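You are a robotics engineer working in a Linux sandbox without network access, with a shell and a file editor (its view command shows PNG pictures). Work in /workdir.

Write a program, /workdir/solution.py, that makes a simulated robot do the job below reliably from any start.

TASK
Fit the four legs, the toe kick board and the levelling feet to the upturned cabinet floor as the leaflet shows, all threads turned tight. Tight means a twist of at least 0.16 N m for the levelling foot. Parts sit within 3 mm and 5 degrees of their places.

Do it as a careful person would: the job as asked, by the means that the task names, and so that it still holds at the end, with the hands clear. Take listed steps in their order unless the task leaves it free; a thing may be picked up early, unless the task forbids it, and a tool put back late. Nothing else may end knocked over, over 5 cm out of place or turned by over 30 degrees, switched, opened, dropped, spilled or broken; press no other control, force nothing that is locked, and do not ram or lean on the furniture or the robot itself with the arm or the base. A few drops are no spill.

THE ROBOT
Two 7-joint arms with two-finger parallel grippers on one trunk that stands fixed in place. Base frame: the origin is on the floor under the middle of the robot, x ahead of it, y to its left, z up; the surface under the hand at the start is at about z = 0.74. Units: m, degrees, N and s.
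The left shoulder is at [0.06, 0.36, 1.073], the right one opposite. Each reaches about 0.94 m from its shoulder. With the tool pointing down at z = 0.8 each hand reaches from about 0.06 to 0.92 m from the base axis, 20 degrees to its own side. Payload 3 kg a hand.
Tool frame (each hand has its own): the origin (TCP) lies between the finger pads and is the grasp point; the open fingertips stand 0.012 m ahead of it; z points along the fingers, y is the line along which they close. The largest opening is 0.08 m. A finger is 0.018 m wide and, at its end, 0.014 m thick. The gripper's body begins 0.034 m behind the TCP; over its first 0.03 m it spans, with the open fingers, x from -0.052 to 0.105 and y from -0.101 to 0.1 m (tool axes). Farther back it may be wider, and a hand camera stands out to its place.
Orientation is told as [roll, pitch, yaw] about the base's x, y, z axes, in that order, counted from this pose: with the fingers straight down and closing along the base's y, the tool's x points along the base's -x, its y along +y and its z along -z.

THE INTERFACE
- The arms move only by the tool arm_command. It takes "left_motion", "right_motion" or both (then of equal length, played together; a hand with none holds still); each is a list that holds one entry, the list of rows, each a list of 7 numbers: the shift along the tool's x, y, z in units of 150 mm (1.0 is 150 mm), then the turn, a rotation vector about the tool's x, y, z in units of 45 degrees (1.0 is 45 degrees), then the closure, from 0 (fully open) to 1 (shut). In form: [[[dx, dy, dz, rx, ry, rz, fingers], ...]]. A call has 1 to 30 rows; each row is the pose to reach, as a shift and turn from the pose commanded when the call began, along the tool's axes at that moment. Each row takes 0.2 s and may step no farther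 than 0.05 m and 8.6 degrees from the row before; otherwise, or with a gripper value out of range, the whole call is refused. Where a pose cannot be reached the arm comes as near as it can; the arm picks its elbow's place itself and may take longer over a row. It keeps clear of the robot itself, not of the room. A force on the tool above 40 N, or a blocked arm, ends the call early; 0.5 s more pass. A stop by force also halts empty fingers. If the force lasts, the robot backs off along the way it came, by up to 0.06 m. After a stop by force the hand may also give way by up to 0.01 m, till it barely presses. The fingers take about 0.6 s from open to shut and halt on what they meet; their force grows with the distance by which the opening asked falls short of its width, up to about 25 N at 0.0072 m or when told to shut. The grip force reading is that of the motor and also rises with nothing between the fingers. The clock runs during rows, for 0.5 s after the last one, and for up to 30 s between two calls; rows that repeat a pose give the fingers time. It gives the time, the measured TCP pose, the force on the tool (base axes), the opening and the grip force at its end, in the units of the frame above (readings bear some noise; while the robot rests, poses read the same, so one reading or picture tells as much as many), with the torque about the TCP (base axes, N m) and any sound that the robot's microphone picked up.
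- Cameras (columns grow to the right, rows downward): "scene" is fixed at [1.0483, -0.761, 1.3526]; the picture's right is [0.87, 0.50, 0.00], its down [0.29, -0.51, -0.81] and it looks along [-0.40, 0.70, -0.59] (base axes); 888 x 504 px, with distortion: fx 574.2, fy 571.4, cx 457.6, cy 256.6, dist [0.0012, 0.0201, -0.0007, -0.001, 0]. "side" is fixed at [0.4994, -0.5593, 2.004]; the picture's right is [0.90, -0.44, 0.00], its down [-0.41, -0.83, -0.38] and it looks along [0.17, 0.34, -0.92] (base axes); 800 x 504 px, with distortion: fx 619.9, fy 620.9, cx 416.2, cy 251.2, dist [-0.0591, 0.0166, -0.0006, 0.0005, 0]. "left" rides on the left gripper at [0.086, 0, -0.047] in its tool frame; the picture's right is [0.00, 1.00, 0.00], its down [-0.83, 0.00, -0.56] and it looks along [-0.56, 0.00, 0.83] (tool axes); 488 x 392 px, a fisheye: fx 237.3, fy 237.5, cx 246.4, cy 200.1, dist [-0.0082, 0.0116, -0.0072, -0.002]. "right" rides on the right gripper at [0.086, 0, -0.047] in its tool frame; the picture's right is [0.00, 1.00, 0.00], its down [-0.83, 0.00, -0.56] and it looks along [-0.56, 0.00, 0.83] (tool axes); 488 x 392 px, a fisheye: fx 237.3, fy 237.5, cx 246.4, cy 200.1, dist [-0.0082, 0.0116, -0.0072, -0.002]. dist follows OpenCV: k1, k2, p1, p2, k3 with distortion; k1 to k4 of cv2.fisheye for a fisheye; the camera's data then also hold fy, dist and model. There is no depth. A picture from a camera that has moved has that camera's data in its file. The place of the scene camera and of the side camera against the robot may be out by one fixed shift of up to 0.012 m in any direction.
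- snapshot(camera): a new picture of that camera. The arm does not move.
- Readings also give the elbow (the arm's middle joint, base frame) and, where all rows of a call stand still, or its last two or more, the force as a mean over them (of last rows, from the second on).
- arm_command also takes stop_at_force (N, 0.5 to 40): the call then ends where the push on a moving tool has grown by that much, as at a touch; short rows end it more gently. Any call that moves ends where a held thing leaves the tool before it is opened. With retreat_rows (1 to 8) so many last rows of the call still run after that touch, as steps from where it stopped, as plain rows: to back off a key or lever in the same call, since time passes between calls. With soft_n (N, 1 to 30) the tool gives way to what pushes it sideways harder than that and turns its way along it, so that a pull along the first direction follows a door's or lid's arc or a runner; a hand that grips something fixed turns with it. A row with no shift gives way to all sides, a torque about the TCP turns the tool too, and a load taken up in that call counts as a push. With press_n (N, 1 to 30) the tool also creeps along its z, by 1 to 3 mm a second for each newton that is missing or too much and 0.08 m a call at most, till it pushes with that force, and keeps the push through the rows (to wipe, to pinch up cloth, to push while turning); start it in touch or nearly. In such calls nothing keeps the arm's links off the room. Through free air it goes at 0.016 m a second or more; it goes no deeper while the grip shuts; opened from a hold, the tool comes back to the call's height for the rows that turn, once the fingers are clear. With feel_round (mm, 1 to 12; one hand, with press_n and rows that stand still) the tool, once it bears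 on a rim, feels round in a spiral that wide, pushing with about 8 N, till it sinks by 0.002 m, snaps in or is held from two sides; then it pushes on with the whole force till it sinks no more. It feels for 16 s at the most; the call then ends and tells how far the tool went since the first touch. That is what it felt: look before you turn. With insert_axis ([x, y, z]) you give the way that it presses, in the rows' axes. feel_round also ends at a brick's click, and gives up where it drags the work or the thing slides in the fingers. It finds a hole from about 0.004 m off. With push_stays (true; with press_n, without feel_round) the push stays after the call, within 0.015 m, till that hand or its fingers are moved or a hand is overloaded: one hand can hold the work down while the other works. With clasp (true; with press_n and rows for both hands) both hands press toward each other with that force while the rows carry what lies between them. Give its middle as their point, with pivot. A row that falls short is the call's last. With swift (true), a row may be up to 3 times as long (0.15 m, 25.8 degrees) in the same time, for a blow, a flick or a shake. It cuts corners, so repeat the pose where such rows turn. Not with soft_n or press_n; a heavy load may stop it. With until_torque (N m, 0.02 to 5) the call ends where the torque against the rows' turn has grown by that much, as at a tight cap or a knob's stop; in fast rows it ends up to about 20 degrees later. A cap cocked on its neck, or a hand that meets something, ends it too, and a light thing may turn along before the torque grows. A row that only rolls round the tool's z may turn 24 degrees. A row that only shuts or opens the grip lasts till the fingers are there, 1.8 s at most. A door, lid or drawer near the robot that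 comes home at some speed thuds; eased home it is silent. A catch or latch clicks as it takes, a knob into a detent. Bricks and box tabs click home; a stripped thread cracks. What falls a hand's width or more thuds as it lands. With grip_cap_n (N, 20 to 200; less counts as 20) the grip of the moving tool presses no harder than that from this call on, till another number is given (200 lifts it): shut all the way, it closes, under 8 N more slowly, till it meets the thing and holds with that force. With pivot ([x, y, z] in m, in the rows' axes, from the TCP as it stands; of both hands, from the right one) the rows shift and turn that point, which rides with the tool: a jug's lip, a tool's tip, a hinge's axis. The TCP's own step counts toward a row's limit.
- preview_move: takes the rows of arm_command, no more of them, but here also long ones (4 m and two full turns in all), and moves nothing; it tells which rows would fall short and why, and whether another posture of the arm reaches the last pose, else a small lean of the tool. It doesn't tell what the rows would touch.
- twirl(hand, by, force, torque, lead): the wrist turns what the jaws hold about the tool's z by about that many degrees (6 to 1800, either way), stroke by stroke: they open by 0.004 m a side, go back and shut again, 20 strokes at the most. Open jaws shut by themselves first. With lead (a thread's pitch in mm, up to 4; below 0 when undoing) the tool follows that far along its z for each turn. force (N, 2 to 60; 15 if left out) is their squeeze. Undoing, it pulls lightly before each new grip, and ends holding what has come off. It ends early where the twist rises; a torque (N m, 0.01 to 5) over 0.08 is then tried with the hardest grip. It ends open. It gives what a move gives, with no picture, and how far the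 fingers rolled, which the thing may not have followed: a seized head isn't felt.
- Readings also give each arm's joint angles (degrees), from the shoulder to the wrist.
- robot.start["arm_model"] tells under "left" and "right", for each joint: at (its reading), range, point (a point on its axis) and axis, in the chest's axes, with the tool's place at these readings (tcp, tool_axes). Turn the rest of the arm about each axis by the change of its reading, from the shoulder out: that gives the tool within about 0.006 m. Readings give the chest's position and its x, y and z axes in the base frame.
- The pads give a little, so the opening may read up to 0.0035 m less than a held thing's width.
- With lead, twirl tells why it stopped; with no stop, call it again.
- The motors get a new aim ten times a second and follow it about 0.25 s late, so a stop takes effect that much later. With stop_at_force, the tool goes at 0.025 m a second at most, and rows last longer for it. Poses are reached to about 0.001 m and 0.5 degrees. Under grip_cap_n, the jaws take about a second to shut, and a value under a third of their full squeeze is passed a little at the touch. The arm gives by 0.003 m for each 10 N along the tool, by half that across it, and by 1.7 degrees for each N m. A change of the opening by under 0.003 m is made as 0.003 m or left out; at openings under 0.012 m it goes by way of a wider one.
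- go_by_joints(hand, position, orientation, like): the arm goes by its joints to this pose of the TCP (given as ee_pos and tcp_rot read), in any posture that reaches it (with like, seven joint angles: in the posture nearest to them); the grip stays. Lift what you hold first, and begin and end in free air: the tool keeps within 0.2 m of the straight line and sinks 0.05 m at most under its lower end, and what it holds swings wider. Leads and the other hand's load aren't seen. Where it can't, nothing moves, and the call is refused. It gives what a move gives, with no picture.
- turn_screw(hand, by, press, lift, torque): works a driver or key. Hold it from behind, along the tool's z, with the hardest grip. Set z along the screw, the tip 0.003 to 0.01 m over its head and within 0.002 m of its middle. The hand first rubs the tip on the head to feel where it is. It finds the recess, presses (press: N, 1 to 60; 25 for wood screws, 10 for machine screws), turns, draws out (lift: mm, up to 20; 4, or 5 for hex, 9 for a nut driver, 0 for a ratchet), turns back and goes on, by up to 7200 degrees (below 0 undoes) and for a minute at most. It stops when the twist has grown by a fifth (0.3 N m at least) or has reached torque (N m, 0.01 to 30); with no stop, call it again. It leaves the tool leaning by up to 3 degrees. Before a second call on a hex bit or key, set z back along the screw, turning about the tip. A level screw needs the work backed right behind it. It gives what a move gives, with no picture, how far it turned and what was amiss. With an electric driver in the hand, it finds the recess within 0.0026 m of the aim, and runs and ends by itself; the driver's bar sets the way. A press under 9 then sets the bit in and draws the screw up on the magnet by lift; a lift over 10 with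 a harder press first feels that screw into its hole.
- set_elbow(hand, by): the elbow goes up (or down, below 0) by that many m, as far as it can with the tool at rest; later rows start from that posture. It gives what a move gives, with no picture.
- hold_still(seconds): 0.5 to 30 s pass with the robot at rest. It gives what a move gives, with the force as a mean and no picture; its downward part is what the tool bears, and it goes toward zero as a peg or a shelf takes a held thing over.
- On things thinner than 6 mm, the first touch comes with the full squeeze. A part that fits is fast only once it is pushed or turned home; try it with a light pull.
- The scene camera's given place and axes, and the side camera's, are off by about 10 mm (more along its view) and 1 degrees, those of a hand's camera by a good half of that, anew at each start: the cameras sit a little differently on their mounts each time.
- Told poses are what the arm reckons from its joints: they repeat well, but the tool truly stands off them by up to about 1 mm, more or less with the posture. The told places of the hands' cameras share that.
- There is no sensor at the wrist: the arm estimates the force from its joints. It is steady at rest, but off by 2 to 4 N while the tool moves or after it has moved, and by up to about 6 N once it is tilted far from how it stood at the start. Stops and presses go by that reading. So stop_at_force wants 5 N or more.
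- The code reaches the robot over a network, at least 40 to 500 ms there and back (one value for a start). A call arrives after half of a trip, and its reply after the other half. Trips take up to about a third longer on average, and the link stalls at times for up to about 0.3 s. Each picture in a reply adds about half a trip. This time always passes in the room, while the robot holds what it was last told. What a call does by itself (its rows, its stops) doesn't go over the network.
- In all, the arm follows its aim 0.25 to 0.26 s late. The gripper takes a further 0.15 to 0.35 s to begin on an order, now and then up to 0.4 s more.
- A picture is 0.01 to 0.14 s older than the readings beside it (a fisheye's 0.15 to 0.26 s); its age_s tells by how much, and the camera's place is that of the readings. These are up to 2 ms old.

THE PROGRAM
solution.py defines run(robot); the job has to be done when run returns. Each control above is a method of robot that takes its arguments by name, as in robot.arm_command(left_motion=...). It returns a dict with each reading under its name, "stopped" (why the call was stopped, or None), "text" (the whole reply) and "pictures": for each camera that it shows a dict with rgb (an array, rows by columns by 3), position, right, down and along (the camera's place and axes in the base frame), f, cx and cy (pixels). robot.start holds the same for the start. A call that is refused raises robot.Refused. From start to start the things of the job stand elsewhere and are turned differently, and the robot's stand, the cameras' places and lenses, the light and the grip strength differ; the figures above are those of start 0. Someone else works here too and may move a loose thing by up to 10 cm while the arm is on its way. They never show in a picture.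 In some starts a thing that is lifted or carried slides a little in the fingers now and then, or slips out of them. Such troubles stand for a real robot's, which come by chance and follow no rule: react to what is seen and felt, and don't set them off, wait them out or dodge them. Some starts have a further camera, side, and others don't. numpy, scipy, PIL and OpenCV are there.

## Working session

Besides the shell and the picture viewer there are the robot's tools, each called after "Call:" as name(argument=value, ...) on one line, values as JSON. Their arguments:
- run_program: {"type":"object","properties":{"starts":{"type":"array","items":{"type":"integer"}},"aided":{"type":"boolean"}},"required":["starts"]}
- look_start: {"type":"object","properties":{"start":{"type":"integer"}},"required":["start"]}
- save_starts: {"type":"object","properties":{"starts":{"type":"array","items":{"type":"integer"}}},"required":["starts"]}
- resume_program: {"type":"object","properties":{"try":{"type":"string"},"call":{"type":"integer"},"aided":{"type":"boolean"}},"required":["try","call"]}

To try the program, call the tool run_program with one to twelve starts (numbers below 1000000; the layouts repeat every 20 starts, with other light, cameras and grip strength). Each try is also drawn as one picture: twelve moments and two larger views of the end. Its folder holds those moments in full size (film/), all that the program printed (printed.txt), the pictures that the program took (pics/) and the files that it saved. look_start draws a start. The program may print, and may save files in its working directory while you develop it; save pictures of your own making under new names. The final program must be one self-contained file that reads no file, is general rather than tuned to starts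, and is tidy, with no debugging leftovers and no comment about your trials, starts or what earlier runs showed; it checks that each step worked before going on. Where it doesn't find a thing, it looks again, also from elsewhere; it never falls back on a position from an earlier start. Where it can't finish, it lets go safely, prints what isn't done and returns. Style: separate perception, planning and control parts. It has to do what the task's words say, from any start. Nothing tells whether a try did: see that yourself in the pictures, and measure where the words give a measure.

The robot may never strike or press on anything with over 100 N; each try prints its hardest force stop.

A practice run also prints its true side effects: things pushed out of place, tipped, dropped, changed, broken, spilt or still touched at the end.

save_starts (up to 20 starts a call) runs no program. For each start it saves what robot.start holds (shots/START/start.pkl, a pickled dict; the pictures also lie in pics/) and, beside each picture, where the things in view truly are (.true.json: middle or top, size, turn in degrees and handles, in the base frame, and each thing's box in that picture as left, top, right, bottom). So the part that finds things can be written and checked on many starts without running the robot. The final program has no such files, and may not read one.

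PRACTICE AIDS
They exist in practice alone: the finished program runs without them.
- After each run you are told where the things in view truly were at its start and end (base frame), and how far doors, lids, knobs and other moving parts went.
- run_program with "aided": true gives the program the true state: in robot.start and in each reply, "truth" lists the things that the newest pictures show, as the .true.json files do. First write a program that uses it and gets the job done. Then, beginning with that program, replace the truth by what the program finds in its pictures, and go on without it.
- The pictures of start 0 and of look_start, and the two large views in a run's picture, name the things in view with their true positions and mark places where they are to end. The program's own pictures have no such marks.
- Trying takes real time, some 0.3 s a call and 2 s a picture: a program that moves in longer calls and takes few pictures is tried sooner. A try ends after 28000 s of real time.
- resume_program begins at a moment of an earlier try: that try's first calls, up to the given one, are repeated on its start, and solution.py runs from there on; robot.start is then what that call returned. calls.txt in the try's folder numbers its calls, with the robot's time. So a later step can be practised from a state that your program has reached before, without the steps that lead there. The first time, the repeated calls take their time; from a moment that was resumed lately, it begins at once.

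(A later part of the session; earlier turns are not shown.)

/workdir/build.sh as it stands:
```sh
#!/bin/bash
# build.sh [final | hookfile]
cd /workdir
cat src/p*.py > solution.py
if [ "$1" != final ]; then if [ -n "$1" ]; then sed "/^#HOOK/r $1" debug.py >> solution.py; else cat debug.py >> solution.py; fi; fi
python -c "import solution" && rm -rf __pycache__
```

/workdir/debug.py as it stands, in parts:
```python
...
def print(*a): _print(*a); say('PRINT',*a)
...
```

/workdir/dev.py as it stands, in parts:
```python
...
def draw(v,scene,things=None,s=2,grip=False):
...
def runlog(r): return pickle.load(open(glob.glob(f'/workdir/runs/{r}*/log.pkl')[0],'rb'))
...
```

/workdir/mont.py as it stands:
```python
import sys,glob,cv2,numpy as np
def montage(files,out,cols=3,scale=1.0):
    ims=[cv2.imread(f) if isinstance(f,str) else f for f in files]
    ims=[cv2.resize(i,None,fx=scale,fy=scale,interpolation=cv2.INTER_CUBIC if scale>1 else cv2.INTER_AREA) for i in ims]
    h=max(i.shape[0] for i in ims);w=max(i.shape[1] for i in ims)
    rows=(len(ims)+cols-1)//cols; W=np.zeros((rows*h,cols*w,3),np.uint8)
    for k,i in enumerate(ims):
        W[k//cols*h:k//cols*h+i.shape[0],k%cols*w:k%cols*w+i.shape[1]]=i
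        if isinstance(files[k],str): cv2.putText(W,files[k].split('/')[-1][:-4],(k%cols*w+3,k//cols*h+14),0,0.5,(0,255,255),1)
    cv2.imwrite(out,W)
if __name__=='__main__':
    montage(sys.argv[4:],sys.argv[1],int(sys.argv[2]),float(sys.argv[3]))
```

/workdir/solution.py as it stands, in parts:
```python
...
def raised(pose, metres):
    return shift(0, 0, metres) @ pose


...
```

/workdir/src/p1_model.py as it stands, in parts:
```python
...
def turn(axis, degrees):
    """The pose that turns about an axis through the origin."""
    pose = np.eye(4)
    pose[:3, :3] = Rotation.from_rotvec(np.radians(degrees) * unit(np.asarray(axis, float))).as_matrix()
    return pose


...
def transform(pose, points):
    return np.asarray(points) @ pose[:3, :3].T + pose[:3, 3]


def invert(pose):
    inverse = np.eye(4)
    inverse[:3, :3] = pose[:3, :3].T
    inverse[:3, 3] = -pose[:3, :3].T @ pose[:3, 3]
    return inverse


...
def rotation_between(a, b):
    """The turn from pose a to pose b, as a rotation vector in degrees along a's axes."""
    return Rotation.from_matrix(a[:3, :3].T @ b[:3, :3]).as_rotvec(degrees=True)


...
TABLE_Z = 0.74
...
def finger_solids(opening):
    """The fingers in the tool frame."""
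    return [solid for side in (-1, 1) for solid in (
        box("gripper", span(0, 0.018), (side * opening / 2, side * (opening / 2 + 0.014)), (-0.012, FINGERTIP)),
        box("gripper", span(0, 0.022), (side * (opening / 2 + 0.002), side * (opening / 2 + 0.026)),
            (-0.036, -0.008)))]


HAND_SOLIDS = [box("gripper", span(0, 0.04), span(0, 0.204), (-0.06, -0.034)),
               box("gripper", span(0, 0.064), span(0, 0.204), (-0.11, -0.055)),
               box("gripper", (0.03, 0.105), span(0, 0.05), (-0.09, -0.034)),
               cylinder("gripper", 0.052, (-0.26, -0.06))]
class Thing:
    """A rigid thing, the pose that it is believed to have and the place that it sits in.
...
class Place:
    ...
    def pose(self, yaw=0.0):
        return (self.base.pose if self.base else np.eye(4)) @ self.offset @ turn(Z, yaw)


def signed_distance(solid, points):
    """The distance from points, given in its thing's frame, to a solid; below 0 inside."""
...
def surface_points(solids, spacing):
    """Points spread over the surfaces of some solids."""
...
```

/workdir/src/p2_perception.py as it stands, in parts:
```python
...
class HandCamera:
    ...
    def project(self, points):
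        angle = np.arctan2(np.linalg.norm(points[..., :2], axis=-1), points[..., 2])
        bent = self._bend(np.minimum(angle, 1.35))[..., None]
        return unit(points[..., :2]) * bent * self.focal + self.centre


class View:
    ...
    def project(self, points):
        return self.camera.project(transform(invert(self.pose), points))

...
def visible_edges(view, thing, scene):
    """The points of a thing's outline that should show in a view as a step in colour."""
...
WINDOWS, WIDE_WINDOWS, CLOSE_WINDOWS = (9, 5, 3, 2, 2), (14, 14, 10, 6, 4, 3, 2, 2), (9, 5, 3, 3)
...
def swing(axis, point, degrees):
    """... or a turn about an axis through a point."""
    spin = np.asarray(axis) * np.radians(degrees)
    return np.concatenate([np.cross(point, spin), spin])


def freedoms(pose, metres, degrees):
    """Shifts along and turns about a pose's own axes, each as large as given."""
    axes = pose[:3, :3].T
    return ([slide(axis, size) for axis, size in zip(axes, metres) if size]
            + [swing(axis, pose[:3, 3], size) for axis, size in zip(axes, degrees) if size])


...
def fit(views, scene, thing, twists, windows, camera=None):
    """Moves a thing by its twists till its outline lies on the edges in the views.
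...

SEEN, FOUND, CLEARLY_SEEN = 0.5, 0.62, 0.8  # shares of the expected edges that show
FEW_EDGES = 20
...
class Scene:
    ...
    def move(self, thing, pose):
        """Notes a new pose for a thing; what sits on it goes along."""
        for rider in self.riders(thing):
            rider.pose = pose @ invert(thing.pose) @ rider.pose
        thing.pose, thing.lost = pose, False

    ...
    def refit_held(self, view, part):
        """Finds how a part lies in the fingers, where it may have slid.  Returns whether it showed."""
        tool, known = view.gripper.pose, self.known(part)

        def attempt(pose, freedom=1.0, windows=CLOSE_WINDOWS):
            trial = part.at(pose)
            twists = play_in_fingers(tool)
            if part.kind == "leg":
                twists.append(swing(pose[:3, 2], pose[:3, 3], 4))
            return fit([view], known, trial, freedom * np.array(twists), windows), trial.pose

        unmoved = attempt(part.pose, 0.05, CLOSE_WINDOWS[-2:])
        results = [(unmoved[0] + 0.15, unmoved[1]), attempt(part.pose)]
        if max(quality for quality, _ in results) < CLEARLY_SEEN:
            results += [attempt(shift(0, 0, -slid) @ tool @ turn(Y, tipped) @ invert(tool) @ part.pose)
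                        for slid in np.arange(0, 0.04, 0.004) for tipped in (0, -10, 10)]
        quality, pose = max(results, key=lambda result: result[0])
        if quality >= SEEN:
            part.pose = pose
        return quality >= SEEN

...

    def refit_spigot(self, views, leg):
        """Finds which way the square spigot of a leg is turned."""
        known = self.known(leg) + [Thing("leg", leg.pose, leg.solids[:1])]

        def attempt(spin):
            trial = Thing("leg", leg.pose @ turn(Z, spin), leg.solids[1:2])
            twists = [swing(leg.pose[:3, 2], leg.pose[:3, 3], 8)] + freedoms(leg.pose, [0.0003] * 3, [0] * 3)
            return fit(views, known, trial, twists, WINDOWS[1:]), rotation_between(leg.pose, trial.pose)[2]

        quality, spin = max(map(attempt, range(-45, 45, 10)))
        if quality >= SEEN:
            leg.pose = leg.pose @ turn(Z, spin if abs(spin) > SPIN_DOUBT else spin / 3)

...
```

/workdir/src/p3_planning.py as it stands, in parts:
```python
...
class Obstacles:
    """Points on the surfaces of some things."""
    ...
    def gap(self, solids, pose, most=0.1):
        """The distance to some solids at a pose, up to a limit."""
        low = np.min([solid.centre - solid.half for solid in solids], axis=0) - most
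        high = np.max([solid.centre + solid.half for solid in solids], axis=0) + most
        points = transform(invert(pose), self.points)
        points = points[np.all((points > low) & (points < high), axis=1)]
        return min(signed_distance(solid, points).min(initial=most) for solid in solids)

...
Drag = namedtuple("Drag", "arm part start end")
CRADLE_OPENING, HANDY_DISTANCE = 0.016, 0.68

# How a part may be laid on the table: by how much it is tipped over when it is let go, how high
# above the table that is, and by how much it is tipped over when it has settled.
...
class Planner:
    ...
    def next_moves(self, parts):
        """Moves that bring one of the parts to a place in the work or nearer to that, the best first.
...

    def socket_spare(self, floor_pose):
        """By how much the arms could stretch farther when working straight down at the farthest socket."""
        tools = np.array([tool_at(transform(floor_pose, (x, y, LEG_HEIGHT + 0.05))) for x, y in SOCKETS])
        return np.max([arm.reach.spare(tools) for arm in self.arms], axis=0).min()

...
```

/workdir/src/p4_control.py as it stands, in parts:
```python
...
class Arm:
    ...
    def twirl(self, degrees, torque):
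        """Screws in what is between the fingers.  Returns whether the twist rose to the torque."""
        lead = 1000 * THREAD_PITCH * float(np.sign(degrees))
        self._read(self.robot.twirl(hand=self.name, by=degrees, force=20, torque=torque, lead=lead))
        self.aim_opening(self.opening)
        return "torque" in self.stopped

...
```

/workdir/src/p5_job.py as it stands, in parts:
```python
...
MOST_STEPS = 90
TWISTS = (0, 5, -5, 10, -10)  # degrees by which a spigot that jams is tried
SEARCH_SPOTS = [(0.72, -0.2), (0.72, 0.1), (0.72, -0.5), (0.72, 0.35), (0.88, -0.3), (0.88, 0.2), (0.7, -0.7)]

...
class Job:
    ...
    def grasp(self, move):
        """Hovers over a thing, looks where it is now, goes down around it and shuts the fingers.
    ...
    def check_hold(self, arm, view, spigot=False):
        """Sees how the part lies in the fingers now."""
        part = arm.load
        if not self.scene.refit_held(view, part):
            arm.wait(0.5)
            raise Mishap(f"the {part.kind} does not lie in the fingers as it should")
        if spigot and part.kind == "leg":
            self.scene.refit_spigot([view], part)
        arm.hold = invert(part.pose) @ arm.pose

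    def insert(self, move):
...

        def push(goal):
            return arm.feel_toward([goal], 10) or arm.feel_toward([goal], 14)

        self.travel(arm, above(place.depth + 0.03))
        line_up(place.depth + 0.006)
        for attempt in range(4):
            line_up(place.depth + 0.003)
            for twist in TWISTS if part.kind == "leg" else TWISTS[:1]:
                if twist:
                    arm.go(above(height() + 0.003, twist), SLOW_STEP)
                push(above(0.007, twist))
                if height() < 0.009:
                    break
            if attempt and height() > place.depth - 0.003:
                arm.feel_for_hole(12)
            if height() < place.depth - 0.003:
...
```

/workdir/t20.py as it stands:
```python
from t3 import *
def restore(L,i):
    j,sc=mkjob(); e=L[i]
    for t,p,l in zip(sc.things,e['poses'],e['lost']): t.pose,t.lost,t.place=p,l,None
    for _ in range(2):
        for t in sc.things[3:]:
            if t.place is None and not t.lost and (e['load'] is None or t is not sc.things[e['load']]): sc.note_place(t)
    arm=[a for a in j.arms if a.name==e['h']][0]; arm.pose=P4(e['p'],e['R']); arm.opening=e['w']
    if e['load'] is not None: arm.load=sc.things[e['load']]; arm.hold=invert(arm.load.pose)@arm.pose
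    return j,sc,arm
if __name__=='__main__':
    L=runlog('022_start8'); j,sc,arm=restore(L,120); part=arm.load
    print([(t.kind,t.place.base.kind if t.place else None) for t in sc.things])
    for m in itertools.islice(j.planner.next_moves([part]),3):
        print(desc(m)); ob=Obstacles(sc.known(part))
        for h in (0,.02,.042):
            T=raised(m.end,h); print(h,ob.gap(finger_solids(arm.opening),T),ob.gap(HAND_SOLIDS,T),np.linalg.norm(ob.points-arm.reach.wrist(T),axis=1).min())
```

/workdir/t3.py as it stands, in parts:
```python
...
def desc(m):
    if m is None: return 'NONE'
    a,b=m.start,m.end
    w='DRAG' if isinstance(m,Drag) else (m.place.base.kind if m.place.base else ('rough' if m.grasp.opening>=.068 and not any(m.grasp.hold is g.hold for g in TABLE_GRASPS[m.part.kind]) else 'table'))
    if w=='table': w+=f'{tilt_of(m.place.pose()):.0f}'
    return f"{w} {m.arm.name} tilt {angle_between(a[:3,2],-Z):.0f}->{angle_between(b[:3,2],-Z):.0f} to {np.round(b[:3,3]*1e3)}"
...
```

```bash
cd /workdir && grep -h "spigot q" runs/0{19,20,21,22,23,24}_*/out.txt 2>/dev/null | sed 's/  */ /g' | grep -vE " t[0-4]\.[0-9]/" | cut -c1-120 | head -30; cat > t29.py <<'EOF'
from t20 import *
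for r,idx in (('028_start119',38),('028_start112',None)):
    L=runlog(r)
    i=idx or [k for k,e in enumerate(L) if e['load'] is not None][0]
    j,sc,arm=restore(L,i); v=rv(L,i); leg=arm.load; sc.refit_held(v,leg)
    known=sc.known(leg)+[Thing("leg",leg.pose,leg.solids[:1])]; out=[]
    for spin in range(-45,45,10):
        trial=Thing("leg",leg.pose@turn(Z,spin),leg.solids[1:2])
        tw=[swing(leg.pose[:3,2],leg.pose[:3,3],8)]+freedoms(leg.pose,[0.0003]*3,[0]*3)
        q=fit([v],known,trial,tw,WINDOWS[1:]); out.append(f"{q:.2f}@{rotation_between(leg.pose,trial.pose)[2]:.0f}({len(visible_edges(v,trial,known).points)})")
    print(r,i,' '.join(out))
    im=draw(v,sc.known(),[leg],s=4); u=(v.project(leg.pose[:3,3][None])[0]*4).astype(int); cv2.imwrite(f'pics/a{r[-3:]}.png',im[u[1]-200:u[1]+120,u[0]-220:u[0]+220])
EOF
python t29.py; python mont.py pics/m.png 2 1.3 pics/a119.png pics/a112.png
```

```text
 194.0 spigot q0.93/9 [ 618.9 -230.8 810. ] err[ 1.9 -0.8 -0. ] y72.8/-154 t89.0/90
 613.0 spigot q0.44/9 [693.7 -27.5 795.4] err[-1.3 -2.5 -1.6] y-8.0/-64 t77.8/74
 304.2 spigot q0.88/9 [758.5 81.6 828.3] err[ 1.5 -0.4 0.3] y10.6/-112 t75.4/76
 342.3 spigot q0.85/9 [757.6 82.1 828.6] err[ 1.6 -0.9 0.6] y-163.8/-110 t76.5/77
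 380.4 spigot q0.89/9 [758.5 81.1 829. ] err[ 1.5 -0.9 1. ] y-164.7/-102 t76.2/77
 435.8 spigot q0.90/9 [632.1 265.8 792.7] err[2.1 1.8 0.7] y75.1/83 t89.6/90
 626.6 spigot q0.77/9 [755.9 -5.6 806.3] err[ 0.9 -1.6 0.3] y-176.2/90 t108.3/108
 680.5 spigot q0.90/9 [630.8 265.9 792.2] err[1.8 1.9 0.2] y70.6/80 t88.6/90
 371.5 spigot q0.82/20 [ 763.5 -102.2 816.6] err[-1.5 0.8 0.6] y-170.7/-89 t10.6/11
 391.4 spigot q0.73/9 [ 765.6 -101.9 851.1] err[0.6 1.1 0.1] y-179.5/-89 t10.6/11
 388.0 spigot q0.77/24 [726.4 -13.7 768.5] err[-1.6 1.3 0.5] y21.4/4 t66.2/65
 405.7 spigot q0.59/9 [728.8 -12.2 804.2] err[0.8 2.8 1.2] y6.8/4 t66.1/65
 301.6 spigot q0.72/24 [748.4 -5.9 756.7] err[ 0.4 0.1 -0.3] y-131.0/-54 t89.7/90
 326.1 spigot q0.68/19 [746.4 -6.5 757.5] err[-1.6 -0.5 0.5] y51.6/-54 t88.7/90
 369.4 spigot q0.76/20 [705.6 258.9 756.7] err[-1.4 -1.1 -0.3] y-167.6/92 t90.3/90
 386.2 spigot q0.71/9 [707.6 259.6 791.1] err[ 0.6 -0.4 -0.9] y-167.9/92 t90.9/90
028_start119 38 0.25@-44(19) 0.26@-33(20) 0.33@-16(20) 0.44@-11(22) 0.50@-8(21) 0.44@5(23) 0.40@13(22) 0.32@21(22) 0.24@36(22)
028_start112 20 0.16@-41(16) 0.30@-27(17) 0.22@-24(15) 0.28@-15(15) 0.50@-0(16) 0.61@5(14) 0.63@9(15) 0.57@12(18) 0.11@30(15)
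```

View /workdir/pics/m.png

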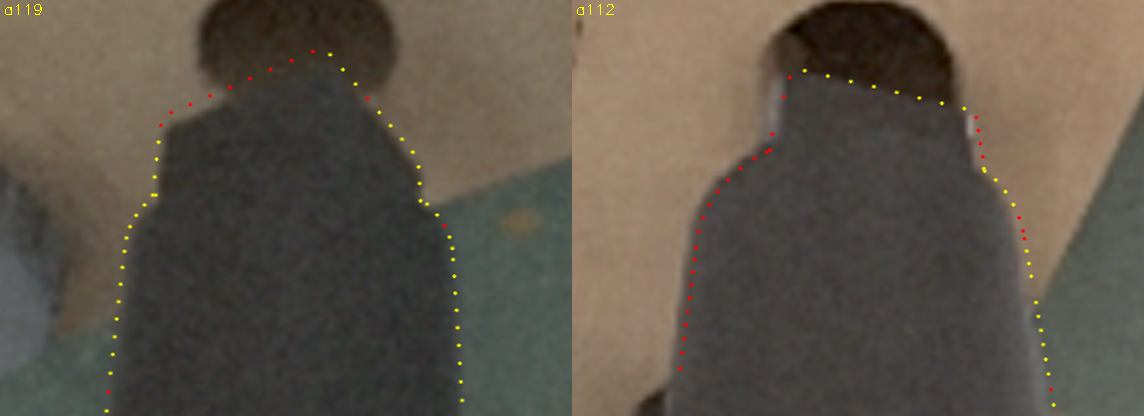

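```bash
cd /workdir && cat > t29.py <<'EOF'
from t20 import *
L=runlog('028_start119'); e=L[57]; j,sc,arm=restore(L,58)
T=P4([0.6067,0.0108,0.7723],e['R'])
leg=Thing('leg',L[62]['poses'][6]); print(leg.pose[:3,3]*1e3, e['R'])
for name,solids in [('finger-',finger_solids(.058)[:2]),('finger+',finger_solids(.058)[2:])]+[(f'hand{k}',[s]) for k,s in enumerate(HAND_SOLIDS)]:
    P=transform(T,surface_points(solids,.002))
    g={f'{t.kind}{k}':min(signed_distance(s,transform(invert(t.pose),P)).min() for s in t.solids) for k,t in enumerate(sc.known()+[leg])}
    k=min(g,key=g.get); print(name,k,round(g[k]*1e3,1),'table',round((P[:,2].min()-TABLE_Z)*1e3,1),P[P[:,2].argmin()]*1e3)
mont.montage([draw(rv(L,57),[t for t in sc.known()]+[leg],[leg],s=1.6),draw(rv(L,58),[t for t in sc.known()]+[leg],[leg],s=1.6)],'pics/m.png',2,.85)
EOF
python t29.py
```

```text
[658.48  13.53 757.07] [[ 0.78  0.01  0.63]
 [-0.04 -1.    0.07]
 [ 0.63 -0.08 -0.78]]
finger- rack1 1.0 table 19.6 [606.79  40.88 759.59]
finger+ leg11 12.4 table 14.0 [607.83 -30.9  754.03]
hand0 leg11 19.2 table 38.3 [571.28 -92.49 778.29]
hand1 floor0 35.7 table 47.1 [548.76 -93.5  787.08]
hand2 leg11 43.4 table 75.5 [609.12 -17.59 815.53]
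hand3 leg11 45.2 table 46.1 [528.93   2.63 786.07]
```

View /workdir/pics/m.png

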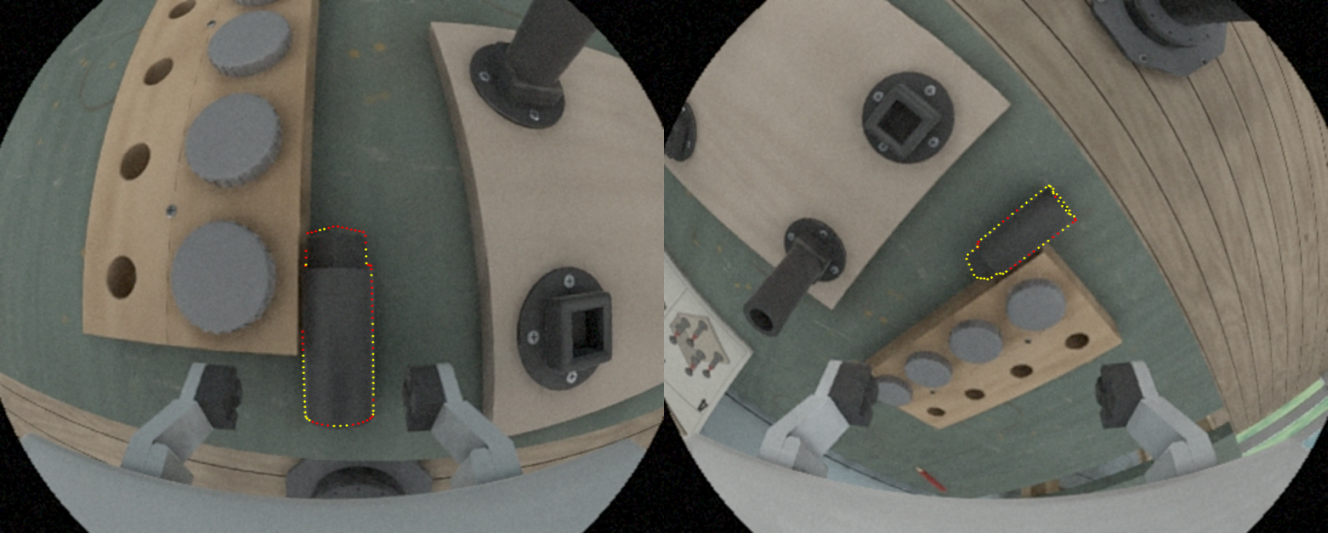

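```bash
cd /workdir && python - <<'EOF'
def sub(p,a,b):
    s=open(p).read(); assert s.count(a)==1,(p,a,s.count(a)); open(p,'w').write(s.replace(a,b))
P='src/p2_perception.py'
sub(P,"SEEN, FOUND, CLEARLY_SEEN = 0.5, 0.62, 0.8  #","SEEN, FOUND, WELL_SEEN, CLEARLY_SEEN = 0.5, 0.62, 0.7, 0.8  #")
sub(P,"def refit_spigot(self, views, leg):","def refit_spigot(self, views, leg, least=SEEN):")
sub(P,"""        if quality >= SEEN:
            leg.pose = leg.pose @""","""        if quality >= least:
            leg.pose = leg.pose @""")
P='src/p3_planning.py'
sub(P,"CRADLE_OPENING, HANDY_DISTANCE = 0.016, 0.68\n","CRADLE_OPENING, HANDY_DISTANCE = 0.016, 0.68\nTWISTS = (0, 5, -5, 10, -10)  # degrees by which a spigot that jams is tried\n")
sub(P,"    def socket_spare(self, floor_pose):",'''    def twists(self, move):
        """The turns in which to try a part in its place, as far as the hand has room for them."""
        obstacles = Obstacles(self.scene.known(move.part))
        gaps = {twist: obstacles.gap(HAND_SOLIDS, move.place.pose(move.yaw + twist) @ move.grasp.hold, 0.018)
                for twist in (TWISTS if move.part.kind == "leg" else (0,))}
        return [twist for twist, gap in gaps.items() if gap > gaps[0] - 0.003]

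    def socket_spare(self, floor_pose):''')
P='src/p5_job.py'
sub(P,"TWISTS = (0, 5, -5, 10, -10)  # degrees by which a spigot that jams is tried\n","")
sub(P,'for twist in TWISTS if part.kind == "leg" else TWISTS[:1]:',"for twist in self.planner.twists(move):")
sub(P,"self.scene.refit_spigot([view], part)","self.scene.refit_spigot([view], part, WELL_SEEN)")
EOF
cat > t29.py <<'EOF'
from t20 import *
L=runlog('028_start119')
for i in (20,26,32,38,63):
    if L[i]['load'] is None: continue
    j,sc,arm=restore(L,i); m=next(j.planner.next_moves([arm.load])); print(i,desc(m),j.planner.twists(m))
EOF
python t29.py; ./build.sh final && awk 'length>120' solution.py | wc -l; python -m pyflakes solution.py 2>&1 | head; grep -n -i -E "debug|trial[s ]|start [0-9]|run [0-9]|TODO|truth|open\(|pickle" solution.py | grep -v "trial = \|trial\.\|trials\b\|trial,\|trial)" | head; grep -n "#" solution.py | grep -v "# ====\|# ----" | cut -c1-130; wc -l solution.py
```

```text
20 floor right tilt 0->0 to [ 626. -102.  828.] [0, 5, -5, 10, -10]
26 floor right tilt 10->10 to [ 625. -100.  828.] [0, 5, -5, 10, -10]
32 floor left tilt 0->0 to [ 624. -101.  829.] [0, 5, -5, 10, -10]
38 floor left tilt 19->20 to [ 772. -102.  831.] [0, 5, -5, 10, -10]
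63 floor left tilt 59->30 to [ 624. -110.  847.] [0, 5, -5, 10, -10]
0
python3.13: No module named pyflakes
17:# Geometry and the shapes of the things
84:# A solid is a box or an upright cylinder in its thing's frame.
113:# Origins: the floor's and the rack's at the middle of the top face, a leg's at its shoulder,
114:# a foot's under its disc, the board's in the middle of its plate, the holder's on the table.
115:# An opening is a dark skin on the face that it is in.
137:# Swung out about its upper edge, the board gets its lower edge past the flanges of the sockets.
230:# Perception
233:# Colours against the table top's, as logarithms: brightness, red over blue, green over both.
234:# Each has its usual value and the range of its brightness from shade to gloss.
475:    # Where the table is expected, something unknown may show instead.
486:    # A colourless thing that is about as light as the table shows by its lack of green alone.
502:# How many pixels from an expected edge the real one is looked for, round by round.
715:SEEN, FOUND, WELL_SEEN, CLEARLY_SEEN = 0.5, 0.62, 0.7, 0.8  # shares of the expected edges that show
717:SPIN_DOUBT = 6  # degrees by which one picture may be wrong about the turn of a spigot
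928:# Planning
933:LANE = 0.7  # how far ahead a part is both well in from the table's edge and well within reach
1075:# The approach is where the fingers shut; the hold is where the tool then is against the part.
1108:# A grasp on a ring is good enough for turning the board over on the table.
1153:TWISTS = (0, 5, -5, 10, -10)  # degrees by which a spigot that jams is tried
1155:# How a part may be laid on the table: by how much it is tipped over when it is let go, how high
1156:# above the table that is, and by how much it is tipped over when it has settled.
1361:# Control
1365:FREE_STEP, NEAR_STEP, SLOW_STEP = 0.035, 0.02, 0.008  # metres a row
1489:# The job
1907 solution.py
```

```bash
cd /workdir && cat > t29.py <<'EOF'
from t20 import *
L=runlog('028_start119'); j,sc,arm=restore(L,40); m=next(j.planner.next_moves([arm.load])); ob=Obstacles(sc.known(arm.load))
print([(tw,round(ob.gap(HAND_SOLIDS,m.place.pose(m.yaw+tw)@m.grasp.hold)*1e3),round(ob.gap(HAND_SOLIDS,raised(m.place.pose(m.yaw+tw),.015)@m.grasp.hold)*1e3)) for tw in TWISTS])
EOF
python t29.py; cp solution.py final_candidate.py; md5sum solution.py
```

```text
[(0, 19, 22), (5, 12, 16), (-5, 28, 30), (10, 10, 15), (-10, 38, 39)]
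6d23898d5b30884cb94c0b476d6b8979  solution.py
```

Call:
run_program(starts=[121,122,123,124,125,126,127,128,129,130])

```text
start 121: the program ran to its end; ended at 1077 s after 345 calls; force stops 0; side effects: none; picture: runs/029_start121/film.png
truly, at the start (base frame, m): cabinet floor middle [0.788, -0.225, 0.76], turned -88.0 degrees; cabinet leg middle [0.655, 0.135, 0.798], turned -90.0 degrees; cabinet leg middle [0.725, 0.135, 0.798], turned -90.0 degrees; cabinet leg middle [0.795, 0.135, 0.798], turned -90.0 degrees; cabinet leg middle [0.865, 0.135, 0.798], turned -90.0 degrees; toe kick board middle [0.76, -0.473, 0.794], turned 180.0 degrees; levelling foot middle [0.655, 0.065, 0.765], turned -90.0 degrees; levelling foot middle [0.725, 0.065, 0.765], turned -90.0 degrees; levelling foot middle [0.795, 0.065, 0.765], turned -90.0 degrees; levelling foot middle [0.865, 0.065, 0.765], turned -90.0 degrees
truly, at the end (base frame, m): cabinet floor middle [0.704, -0.215, 0.76], turned -91.0 degrees; cabinet leg middle [0.628, -0.319, 0.808], turned -90.0 degrees; cabinet leg middle [0.777, -0.322, 0.808], turned -92.0 degrees; cabinet leg middle [0.631, -0.109, 0.808], turned -91.0 degrees; cabinet leg middle [0.781, -0.111, 0.808], turned -91.0 degrees; toe kick board middle [0.792, -0.217, 0.804], turned -91.0 degrees; levelling foot middle [0.628, -0.319, 0.848], turned -121.0 degrees; levelling foot middle [0.777, -0.322, 0.848], turned -117.0 degrees; levelling foot middle [0.631, -0.109, 0.848], turned -120.0 degrees; levelling foot middle [0.781, -0.111, 0.848], turned -123.0 degrees
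Trying again: the board left the fingers
Trying again: the foot left the fingers

start 122: the program ran to its end; ended at 943 s after 304 calls; force stops 0; side effects: none; picture: runs/029_start122/film.png
truly, at the start (base frame, m): cabinet floor middle [0.752, -0.207, 0.76], turned -85.0 degrees; cabinet leg middle [0.655, 0.135, 0.798], turned -90.0 degrees; cabinet leg middle [0.725, 0.135, 0.798], turned -90.0 degrees; cabinet leg middle [0.795, 0.135, 0.798], turned -90.0 degrees; cabinet leg middle [0.865, 0.135, 0.798], turned -90.0 degrees; toe kick board middle [0.76, -0.473, 0.794], turned 180.0 degrees; levelling foot middle [0.655, 0.065, 0.765], turned -90.0 degrees; levelling foot middle [0.725, 0.065, 0.765], turned -90.0 degrees; levelling foot middle [0.795, 0.065, 0.765], turned -90.0 degrees; levelling foot middle [0.865, 0.065, 0.765], turned -90.0 degrees
truly, at the end (base frame, m): cabinet floor middle [0.702, -0.214, 0.76], turned -90.0 degrees; cabinet leg middle [0.626, -0.319, 0.808], turned -90.0 degrees; cabinet leg middle [0.776, -0.32, 0.808], turned -89.0 degrees; cabinet leg middle [0.627, -0.109, 0.808], turned -90.0 degrees; cabinet leg middle [0.777, -0.11, 0.808], turned -90.0 degrees; toe kick board middle [0.789, -0.215, 0.804], turned -90.0 degrees; levelling foot middle [0.626, -0.319, 0.848], turned -120.0 degrees; levelling foot middle [0.776, -0.32, 0.848], turned -90.0 degrees; levelling foot middle [0.627, -0.109, 0.848], turned -89.0 degrees; levelling foot middle [0.777, -0.11, 0.848], turned -118.0 degrees

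start 123: the program ran to its end; ended at 1038 s after 353 calls; force stops 0; side effects: none; picture: runs/029_start123/film.png
truly, at the start (base frame, m): cabinet floor middle [0.764, -0.153, 0.76], turned -103.0 degrees; cabinet leg middle [0.655, 0.135, 0.798], turned -90.0 degrees; cabinet leg middle [0.725, 0.135, 0.798], turned -90.0 degrees; cabinet leg middle [0.795, 0.135, 0.798], turned -90.0 degrees; cabinet leg middle [0.865, 0.135, 0.798], turned -90.0 degrees; toe kick board middle [0.76, -0.473, 0.794], turned 180.0 degrees; levelling foot middle [0.655, 0.065, 0.765], turned -90.0 degrees; levelling foot middle [0.725, 0.065, 0.765], turned -90.0 degrees; levelling foot middle [0.795, 0.065, 0.765], turned -90.0 degrees; levelling foot middle [0.865, 0.065, 0.765], turned -90.0 degrees
truly, at the end (base frame, m): cabinet floor middle [0.699, -0.205, 0.76], turned -91.0 degrees; cabinet leg middle [0.621, -0.308, 0.808], turned -91.0 degrees; cabinet leg middle [0.771, -0.312, 0.808], turned -91.0 degrees; cabinet leg middle [0.626, -0.098, 0.808], turned -90.0 degrees; cabinet leg middle [0.776, -0.102, 0.808], turned -92.0 degrees; toe kick board middle [0.786, -0.207, 0.804], turned -91.0 degrees; levelling foot middle [0.621, -0.308, 0.848], turned -53.0 degrees; levelling foot middle [0.771, -0.312, 0.848], turned -91.0 degrees; levelling foot middle [0.626, -0.098, 0.848], turned -119.0 degrees; levelling foot middle [0.776, -0.102, 0.848], turned -92.0 degrees
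Trying again: the foot left the fingers

start 124: the program ran to its end; ended at 985 s after 357 calls; force stops 1, the hardest at 40 N; side effects: none; picture: runs/029_start124/film.png
truly, at the start (base frame, m): cabinet floor middle [0.819, -0.199, 0.76], turned -79.0 degrees; cabinet leg middle [0.655, 0.135, 0.798], turned -90.0 degrees; cabinet leg middle [0.725, 0.135, 0.798], turned -90.0 degrees; cabinet leg middle [0.795, 0.135, 0.798], turned -90.0 degrees; cabinet leg middle [0.865, 0.135, 0.798], turned -90.0 degrees; toe kick board middle [0.76, -0.473, 0.794], turned 180.0 degrees; levelling foot middle [0.655, 0.065, 0.765], turned -90.0 degrees; levelling foot middle [0.725, 0.065, 0.765], turned -90.0 degrees; levelling foot middle [0.795, 0.065, 0.765], turned -90.0 degrees; levelling foot middle [0.865, 0.065, 0.765], turned -90.0 degrees
truly, at the end (base frame, m): cabinet floor middle [0.703, -0.218, 0.76], turned -90.0 degrees; cabinet leg middle [0.627, -0.323, 0.808], turned 0.0 degrees; cabinet leg middle [0.777, -0.323, 0.808], turned -91.0 degrees; cabinet leg middle [0.628, -0.113, 0.808], turned -89.0 degrees; cabinet leg middle [0.778, -0.113, 0.808], turned -90.0 degrees; toe kick board middle [0.79, -0.218, 0.804], turned -90.0 degrees; levelling foot middle [0.627, -0.323, 0.848], turned -121.0 degrees; levelling foot middle [0.777, -0.323, 0.848], turned -120.0 degrees; levelling foot middle [0.628, -0.113, 0.848], turned -119.0 degrees; levelling foot middle [0.778, -0.113, 0.848], turned -120.0 degrees
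Trying again: the leg left the fingers

start 125: the program ran to its end; ended at 787 s after 346 calls; force stops 0; side effects: cl leg1 on the floor; cl foot1 on the floor; picture: runs/029_start125/film.png
truly, at the start (base frame, m): cabinet floor middle [0.728, -0.186, 0.76], turned -84.0 degrees; cabinet leg middle [0.655, 0.135, 0.798], turned -90.0 degrees; cabinet leg middle [0.725, 0.135, 0.798], turned -90.0 degrees; cabinet leg middle [0.795, 0.135, 0.798], turned -90.0 degrees; cabinet leg middle [0.865, 0.135, 0.798], turned -90.0 degrees; toe kick board middle [0.76, -0.473, 0.794], turned 180.0 degrees; levelling foot middle [0.655, 0.065, 0.765], turned -90.0 degrees; levelling foot middle [0.725, 0.065, 0.765], turned -90.0 degrees; levelling foot middle [0.795, 0.065, 0.765], turned -90.0 degrees; levelling foot middle [0.865, 0.065, 0.765], turned -90.0 degrees
truly, at the end (base frame, m): cabinet floor middle [0.695, -0.2, 0.76], turned -90.0 degrees; cabinet leg middle [-0.372, -1.322, 0.019], turned -81.0 degrees; cabinet leg middle [0.77, -0.305, 0.808], turned -91.0 degrees; cabinet leg middle [0.62, -0.095, 0.808], turned -90.0 degrees; cabinet leg middle [0.77, -0.095, 0.808], turned -90.0 degrees; toe kick board middle [0.783, -0.2, 0.804], turned -90.0 degrees; levelling foot middle [-0.42, -1.321, 0.024], turned 78.0 degrees; levelling foot middle [0.77, -0.305, 0.86], turned -91.0 degrees; levelling foot middle [0.62, -0.095, 0.86], turned -121.0 degrees; levelling foot middle [0.77, -0.095, 0.86], turned -90.0 degrees
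Trying again: the foot is not where it was
Not done, since a foot is not to be found: 4 x foot

start 126: the program ran to its end; ended at 891 s after 302 calls; force stops 0; side effects: none; picture: runs/029_start126/film.png
truly, at the start (base frame, m): cabinet floor middle [0.746, -0.179, 0.76], turned -87.0 degrees; cabinet leg middle [0.655, 0.135, 0.798], turned -90.0 degrees; cabinet leg middle [0.725, 0.135, 0.798], turned -90.0 degrees; cabinet leg middle [0.795, 0.135, 0.798], turned -90.0 degrees; cabinet leg middle [0.865, 0.135, 0.798], turned -90.0 degrees; toe kick board middle [0.76, -0.473, 0.794], turned 180.0 degrees; levelling foot middle [0.655, 0.065, 0.765], turned -90.0 degrees; levelling foot middle [0.725, 0.065, 0.765], turned -90.0 degrees; levelling foot middle [0.795, 0.065, 0.765], turned -90.0 degrees; levelling foot middle [0.865, 0.065, 0.765], turned -90.0 degrees
truly, at the end (base frame, m): cabinet floor middle [0.701, -0.21, 0.76], turned -91.0 degrees; cabinet leg middle [0.775, -0.316, 0.808], turned -90.0 degrees; cabinet leg middle [0.625, -0.314, 0.808], turned -89.0 degrees; cabinet leg middle [0.628, -0.104, 0.808], turned -91.0 degrees; cabinet leg middle [0.778, -0.106, 0.808], turned -91.0 degrees; toe kick board middle [0.789, -0.211, 0.804], turned -91.0 degrees; levelling foot middle [0.625, -0.314, 0.848], turned -119.0 degrees; levelling foot middle [0.775, -0.316, 0.848], turned -120.0 degrees; levelling foot middle [0.628, -0.104, 0.848], turned -149.0 degrees; levelling foot middle [0.778, -0.106, 0.848], turned -91.0 degrees

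start 127: the program ran to its end; ended at 971 s after 301 calls; force stops 0; side effects: none; picture: runs/029_start127/film.png
truly, at the start (base frame, m): cabinet floor middle [0.768, -0.173, 0.76], turned -87.0 degrees; cabinet leg middle [0.655, 0.135, 0.798], turned -90.0 degrees; cabinet leg middle [0.725, 0.135, 0.798], turned -90.0 degrees; cabinet leg middle [0.795, 0.135, 0.798], turned -90.0 degrees; cabinet leg middle [0.865, 0.135, 0.798], turned -90.0 degrees; toe kick board middle [0.76, -0.473, 0.794], turned 180.0 degrees; levelling foot middle [0.655, 0.065, 0.765], turned -90.0 degrees; levelling foot middle [0.725, 0.065, 0.765], turned -90.0 degrees; levelling foot middle [0.795, 0.065, 0.765], turned -90.0 degrees; levelling foot middle [0.865, 0.065, 0.765], turned -90.0 degrees
truly, at the end (base frame, m): cabinet floor middle [0.695, -0.199, 0.76], turned -90.0 degrees; cabinet leg middle [0.77, -0.304, 0.808], turned -91.0 degrees; cabinet leg middle [0.62, -0.303, 0.808], turned -90.0 degrees; cabinet leg middle [0.621, -0.093, 0.808], turned -90.0 degrees; cabinet leg middle [0.771, -0.095, 0.808], turned -90.0 degrees; toe kick board middle [0.783, -0.199, 0.804], turned -90.0 degrees; levelling foot middle [0.62, -0.303, 0.848], turned -120.0 degrees; levelling foot middle [0.77, -0.304, 0.848], turned -121.0 degrees; levelling foot middle [0.621, -0.093, 0.848], turned -118.0 degrees; levelling foot middle [0.771, -0.095, 0.848], turned -90.0 degrees

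start 128: the program ran to its end; ended at 923 s after 306 calls; force stops 0; side effects: none; picture: runs/029_start128/film.png
truly, at the start (base frame, m): cabinet floor middle [0.813, -0.205, 0.76], turned -101.0 degrees; cabinet leg middle [0.655, 0.135, 0.798], turned -90.0 degrees; cabinet leg middle [0.725, 0.135, 0.798], turned -90.0 degrees; cabinet leg middle [0.795, 0.135, 0.798], turned -90.0 degrees; cabinet leg middle [0.865, 0.135, 0.798], turned -90.0 degrees; toe kick board middle [0.76, -0.473, 0.794], turned 180.0 degrees; levelling foot middle [0.655, 0.065, 0.765], turned -90.0 degrees; levelling foot middle [0.725, 0.065, 0.765], turned -90.0 degrees; levelling foot middle [0.795, 0.065, 0.765], turned -90.0 degrees; levelling foot middle [0.865, 0.065, 0.765], turned -90.0 degrees
truly, at the end (base frame, m): cabinet floor middle [0.712, -0.225, 0.76], turned -94.0 degrees; cabinet leg middle [0.63, -0.325, 0.808], turned -94.0 degrees; cabinet leg middle [0.779, -0.335, 0.808], turned -94.0 degrees; cabinet leg middle [0.644, -0.116, 0.808], turned -93.0 degrees; cabinet leg middle [0.794, -0.125, 0.808], turned -94.0 degrees; toe kick board middle [0.799, -0.231, 0.804], turned -94.0 degrees; levelling foot middle [0.63, -0.325, 0.848], turned -125.0 degrees; levelling foot middle [0.779, -0.335, 0.848], turned -123.0 degrees; levelling foot middle [0.644, -0.116, 0.848], turned -123.0 degrees; levelling foot middle [0.794, -0.125, 0.848], turned -94.0 degrees

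start 129: the program ran to its end; ended at 989 s after 324 calls; force stops 0; side effects: none; picture: runs/029_start129/film.png
truly, at the start (base frame, m): cabinet floor middle [0.751, -0.239, 0.76], turned -76.0 degrees; cabinet leg middle [0.655, 0.135, 0.798], turned -90.0 degrees; cabinet leg middle [0.725, 0.135, 0.798], turned -90.0 degrees; cabinet leg middle [0.795, 0.135, 0.798], turned -90.0 degrees; cabinet leg middle [0.865, 0.135, 0.798], turned -90.0 degrees; toe kick board middle [0.76, -0.473, 0.794], turned 180.0 degrees; levelling foot middle [0.655, 0.065, 0.765], turned -90.0 degrees; levelling foot middle [0.725, 0.065, 0.765], turned -90.0 degrees; levelling foot middle [0.795, 0.065, 0.765], turned -90.0 degrees; levelling foot middle [0.865, 0.065, 0.765], turned -90.0 degrees
truly, at the end (base frame, m): cabinet floor middle [0.699, -0.215, 0.76], turned -90.0 degrees; cabinet leg middle [0.774, -0.32, 0.808], turned -90.0 degrees; cabinet leg middle [0.624, -0.32, 0.808], turned -90.0 degrees; cabinet leg middle [0.624, -0.11, 0.808], turned -89.0 degrees; cabinet leg middle [0.774, -0.11, 0.808], turned -89.0 degrees; toe kick board middle [0.787, -0.215, 0.804], turned -90.0 degrees; levelling foot middle [0.774, -0.32, 0.848], turned -90.0 degrees; levelling foot middle [0.624, -0.32, 0.848], turned -90.0 degrees; levelling foot middle [0.624, -0.11, 0.848], turned -148.0 degrees; levelling foot middle [0.774, -0.11, 0.848], turned -90.0 degrees

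start 130: the program ran to its end; ended at 997 s after 321 calls; force stops 0; side effects: none; picture: runs/029_start130/film.png
truly, at the start (base frame, m): cabinet floor middle [0.786, -0.174, 0.76], turned -63.0 degrees; cabinet leg middle [0.655, 0.135, 0.798], turned -90.0 degrees; cabinet leg middle [0.725, 0.135, 0.798], turned -90.0 degrees; cabinet leg middle [0.795, 0.135, 0.798], turned -90.0 degrees; cabinet leg middle [0.865, 0.135, 0.798], turned -90.0 degrees; toe kick board middle [0.76, -0.473, 0.794], turned 180.0 degrees; levelling foot middle [0.655, 0.065, 0.765], turned -90.0 degrees; levelling foot middle [0.725, 0.065, 0.765], turned -90.0 degrees; levelling foot middle [0.795, 0.065, 0.765], turned -90.0 degrees; levelling foot middle [0.865, 0.065, 0.765], turned -90.0 degrees
truly, at the end (base frame, m): cabinet floor middle [0.694, -0.202, 0.76], turned -91.0 degrees; cabinet leg middle [0.767, -0.308, 0.808], turned -91.0 degrees; cabinet leg middle [0.617, -0.306, 0.808], turned -91.0 degrees; cabinet leg middle [0.621, -0.096, 0.808], turned -90.0 degrees; cabinet leg middle [0.771, -0.098, 0.808], turned -91.0 degrees; toe kick board middle [0.782, -0.203, 0.804], turned -91.0 degrees; levelling foot middle [0.617, -0.306, 0.848], turned -90.0 degrees; levelling foot middle [0.767, -0.308, 0.848], turned -71.0 degrees; levelling foot middle [0.621, -0.096, 0.848], turned -122.0 degrees; levelling foot middle [0.771, -0.098, 0.848], turned -121.0 degrees
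```

```bash
cd /workdir; awk '$1>=225 && $1<=275' runs/029_start125/calls.txt | tr '\n' ';'; echo; ls runs/029_start125/pics | grep png | tr '\n' ' ' | sed 's/.png//g' | cut -c600-; ls runs/029_start125/film
```

```text
225 469.5 s arm_command;226 471.9 s arm_command;227 472.2 s snapshot;228 476.6 s arm_command;229 479.6 s arm_command;230 479.9 s snapshot;231 481.9 s arm_command;232 482.2 s snapshot;233 484.0 s arm_command;234 485.3 s arm_command;235 486.5 s arm_command;236 488.0 s arm_command;237 489.2 s arm_command;238 489.4 s snapshot;239 491.4 s arm_command;240 493.4 s arm_command;241 493.7 s snapshot;242 494.3 s preview_move;243 497.9 s arm_command;244 498.2 s snapshot;245 500.0 s arm_command;246 503.2 s arm_command;247 505.1 s arm_command;248 507.5 s arm_command;249 507.8 s snapshot;250 511.9 s arm_command;251 515.1 s arm_command;252 515.4 s snapshot;253 517.4 s arm_command;254 517.7 s snapshot;255 519.6 s arm_command;256 520.9 s arm_command;257 522.1 s arm_command;258 523.4 s arm_command;259 523.7 s snapshot;260 525.3 s arm_command;261 527.3 s arm_command;262 527.6 s snapshot;263 531.0 s arm_command;264 534.0 s arm_command;265 537.2 s arm_command;266 537.5 s snapshot;267 539.5 s arm_command;268 541.3 s arm_command;269 578.6 s twirl;270 580.9 s twirl;271 583.2 s twirl;272 585.2 s arm_command;273 585.5 s snapshot;274 590.3 s arm_command;275 593.7 s arm_command;
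20_right 223_right 228_right 231_right 234_right 240_right 243_right 245_right 250_right 254_right 258_left 263_left 267_left 269_left 275_left 278_left 281_left 287_left 290_left 292_left 297_left 300_left 305_right 313_right 316_right 318_right 320_right 322_right 326_right 328_right 330_right 332_right 335_right 338_right 340_right 342_right 345_right 347_right 349_right 351_right 355_right 357_right 359_right 361_right 364_left 366_left 369_left 371_left 374_left 376_left 378_left 380_left 384_left 386_left 388_left 390_left 
00_0s.png
01_29s.png
02_73s.png
03_118s.png
04_153s.png
05_194s.png
06_245s.png
07_306s.png
08_385s.png
09_503s.png
10_648s.png
11_787s.png
```

View /workdir/runs/029_start125/film.png

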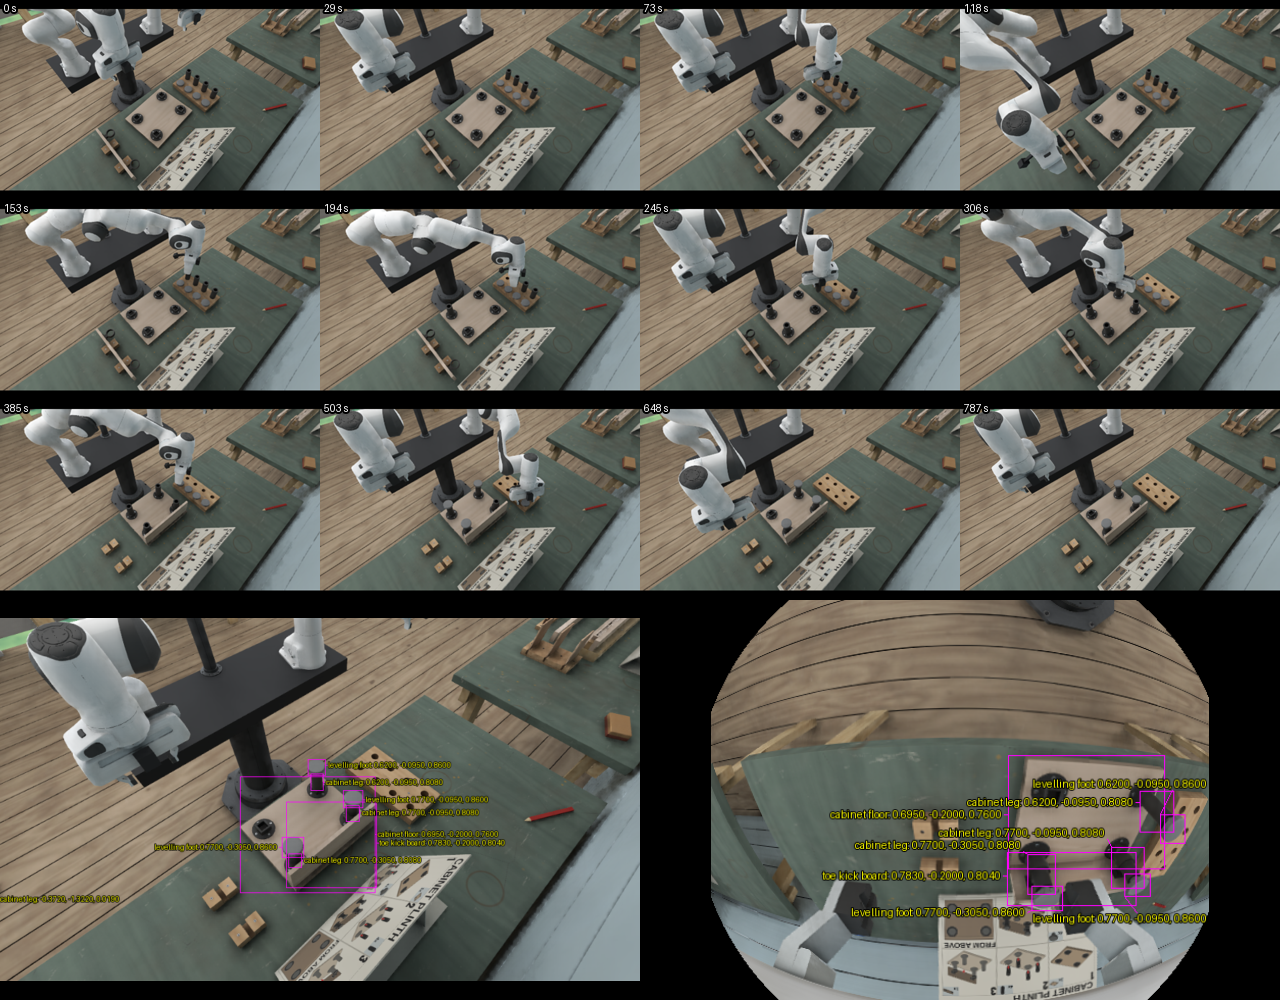

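```bash
cd /workdir && cat > solution.py <<'EOF'
def run(robot):
    def show(r):
        print(r.get('t'),r['right_ee_pos'],r['right_tcp_rot'],r['right_ft_force'],r['right_moment'],r['right_gripper_width'],r.get('stopped'))
        print([x[:260] for x in r['text'].split('\n') if not x.startswith(('t:','left','right','chest','truth','stopped'))][:6])
    def near():
        r=robot.snapshot(camera='right'); print([(t['name'][-4:],t['centre'],t['tilt']) for t in r.get('truth',[]) if t['centre'][0]<.7 and t['centre'][1]<-.25])
    show(robot.start); near()
    show(robot.twirl(hand='right',by=720,force=20,torque=.3,lead=4.0)); near()
EOF
```

```text
(no output)
```

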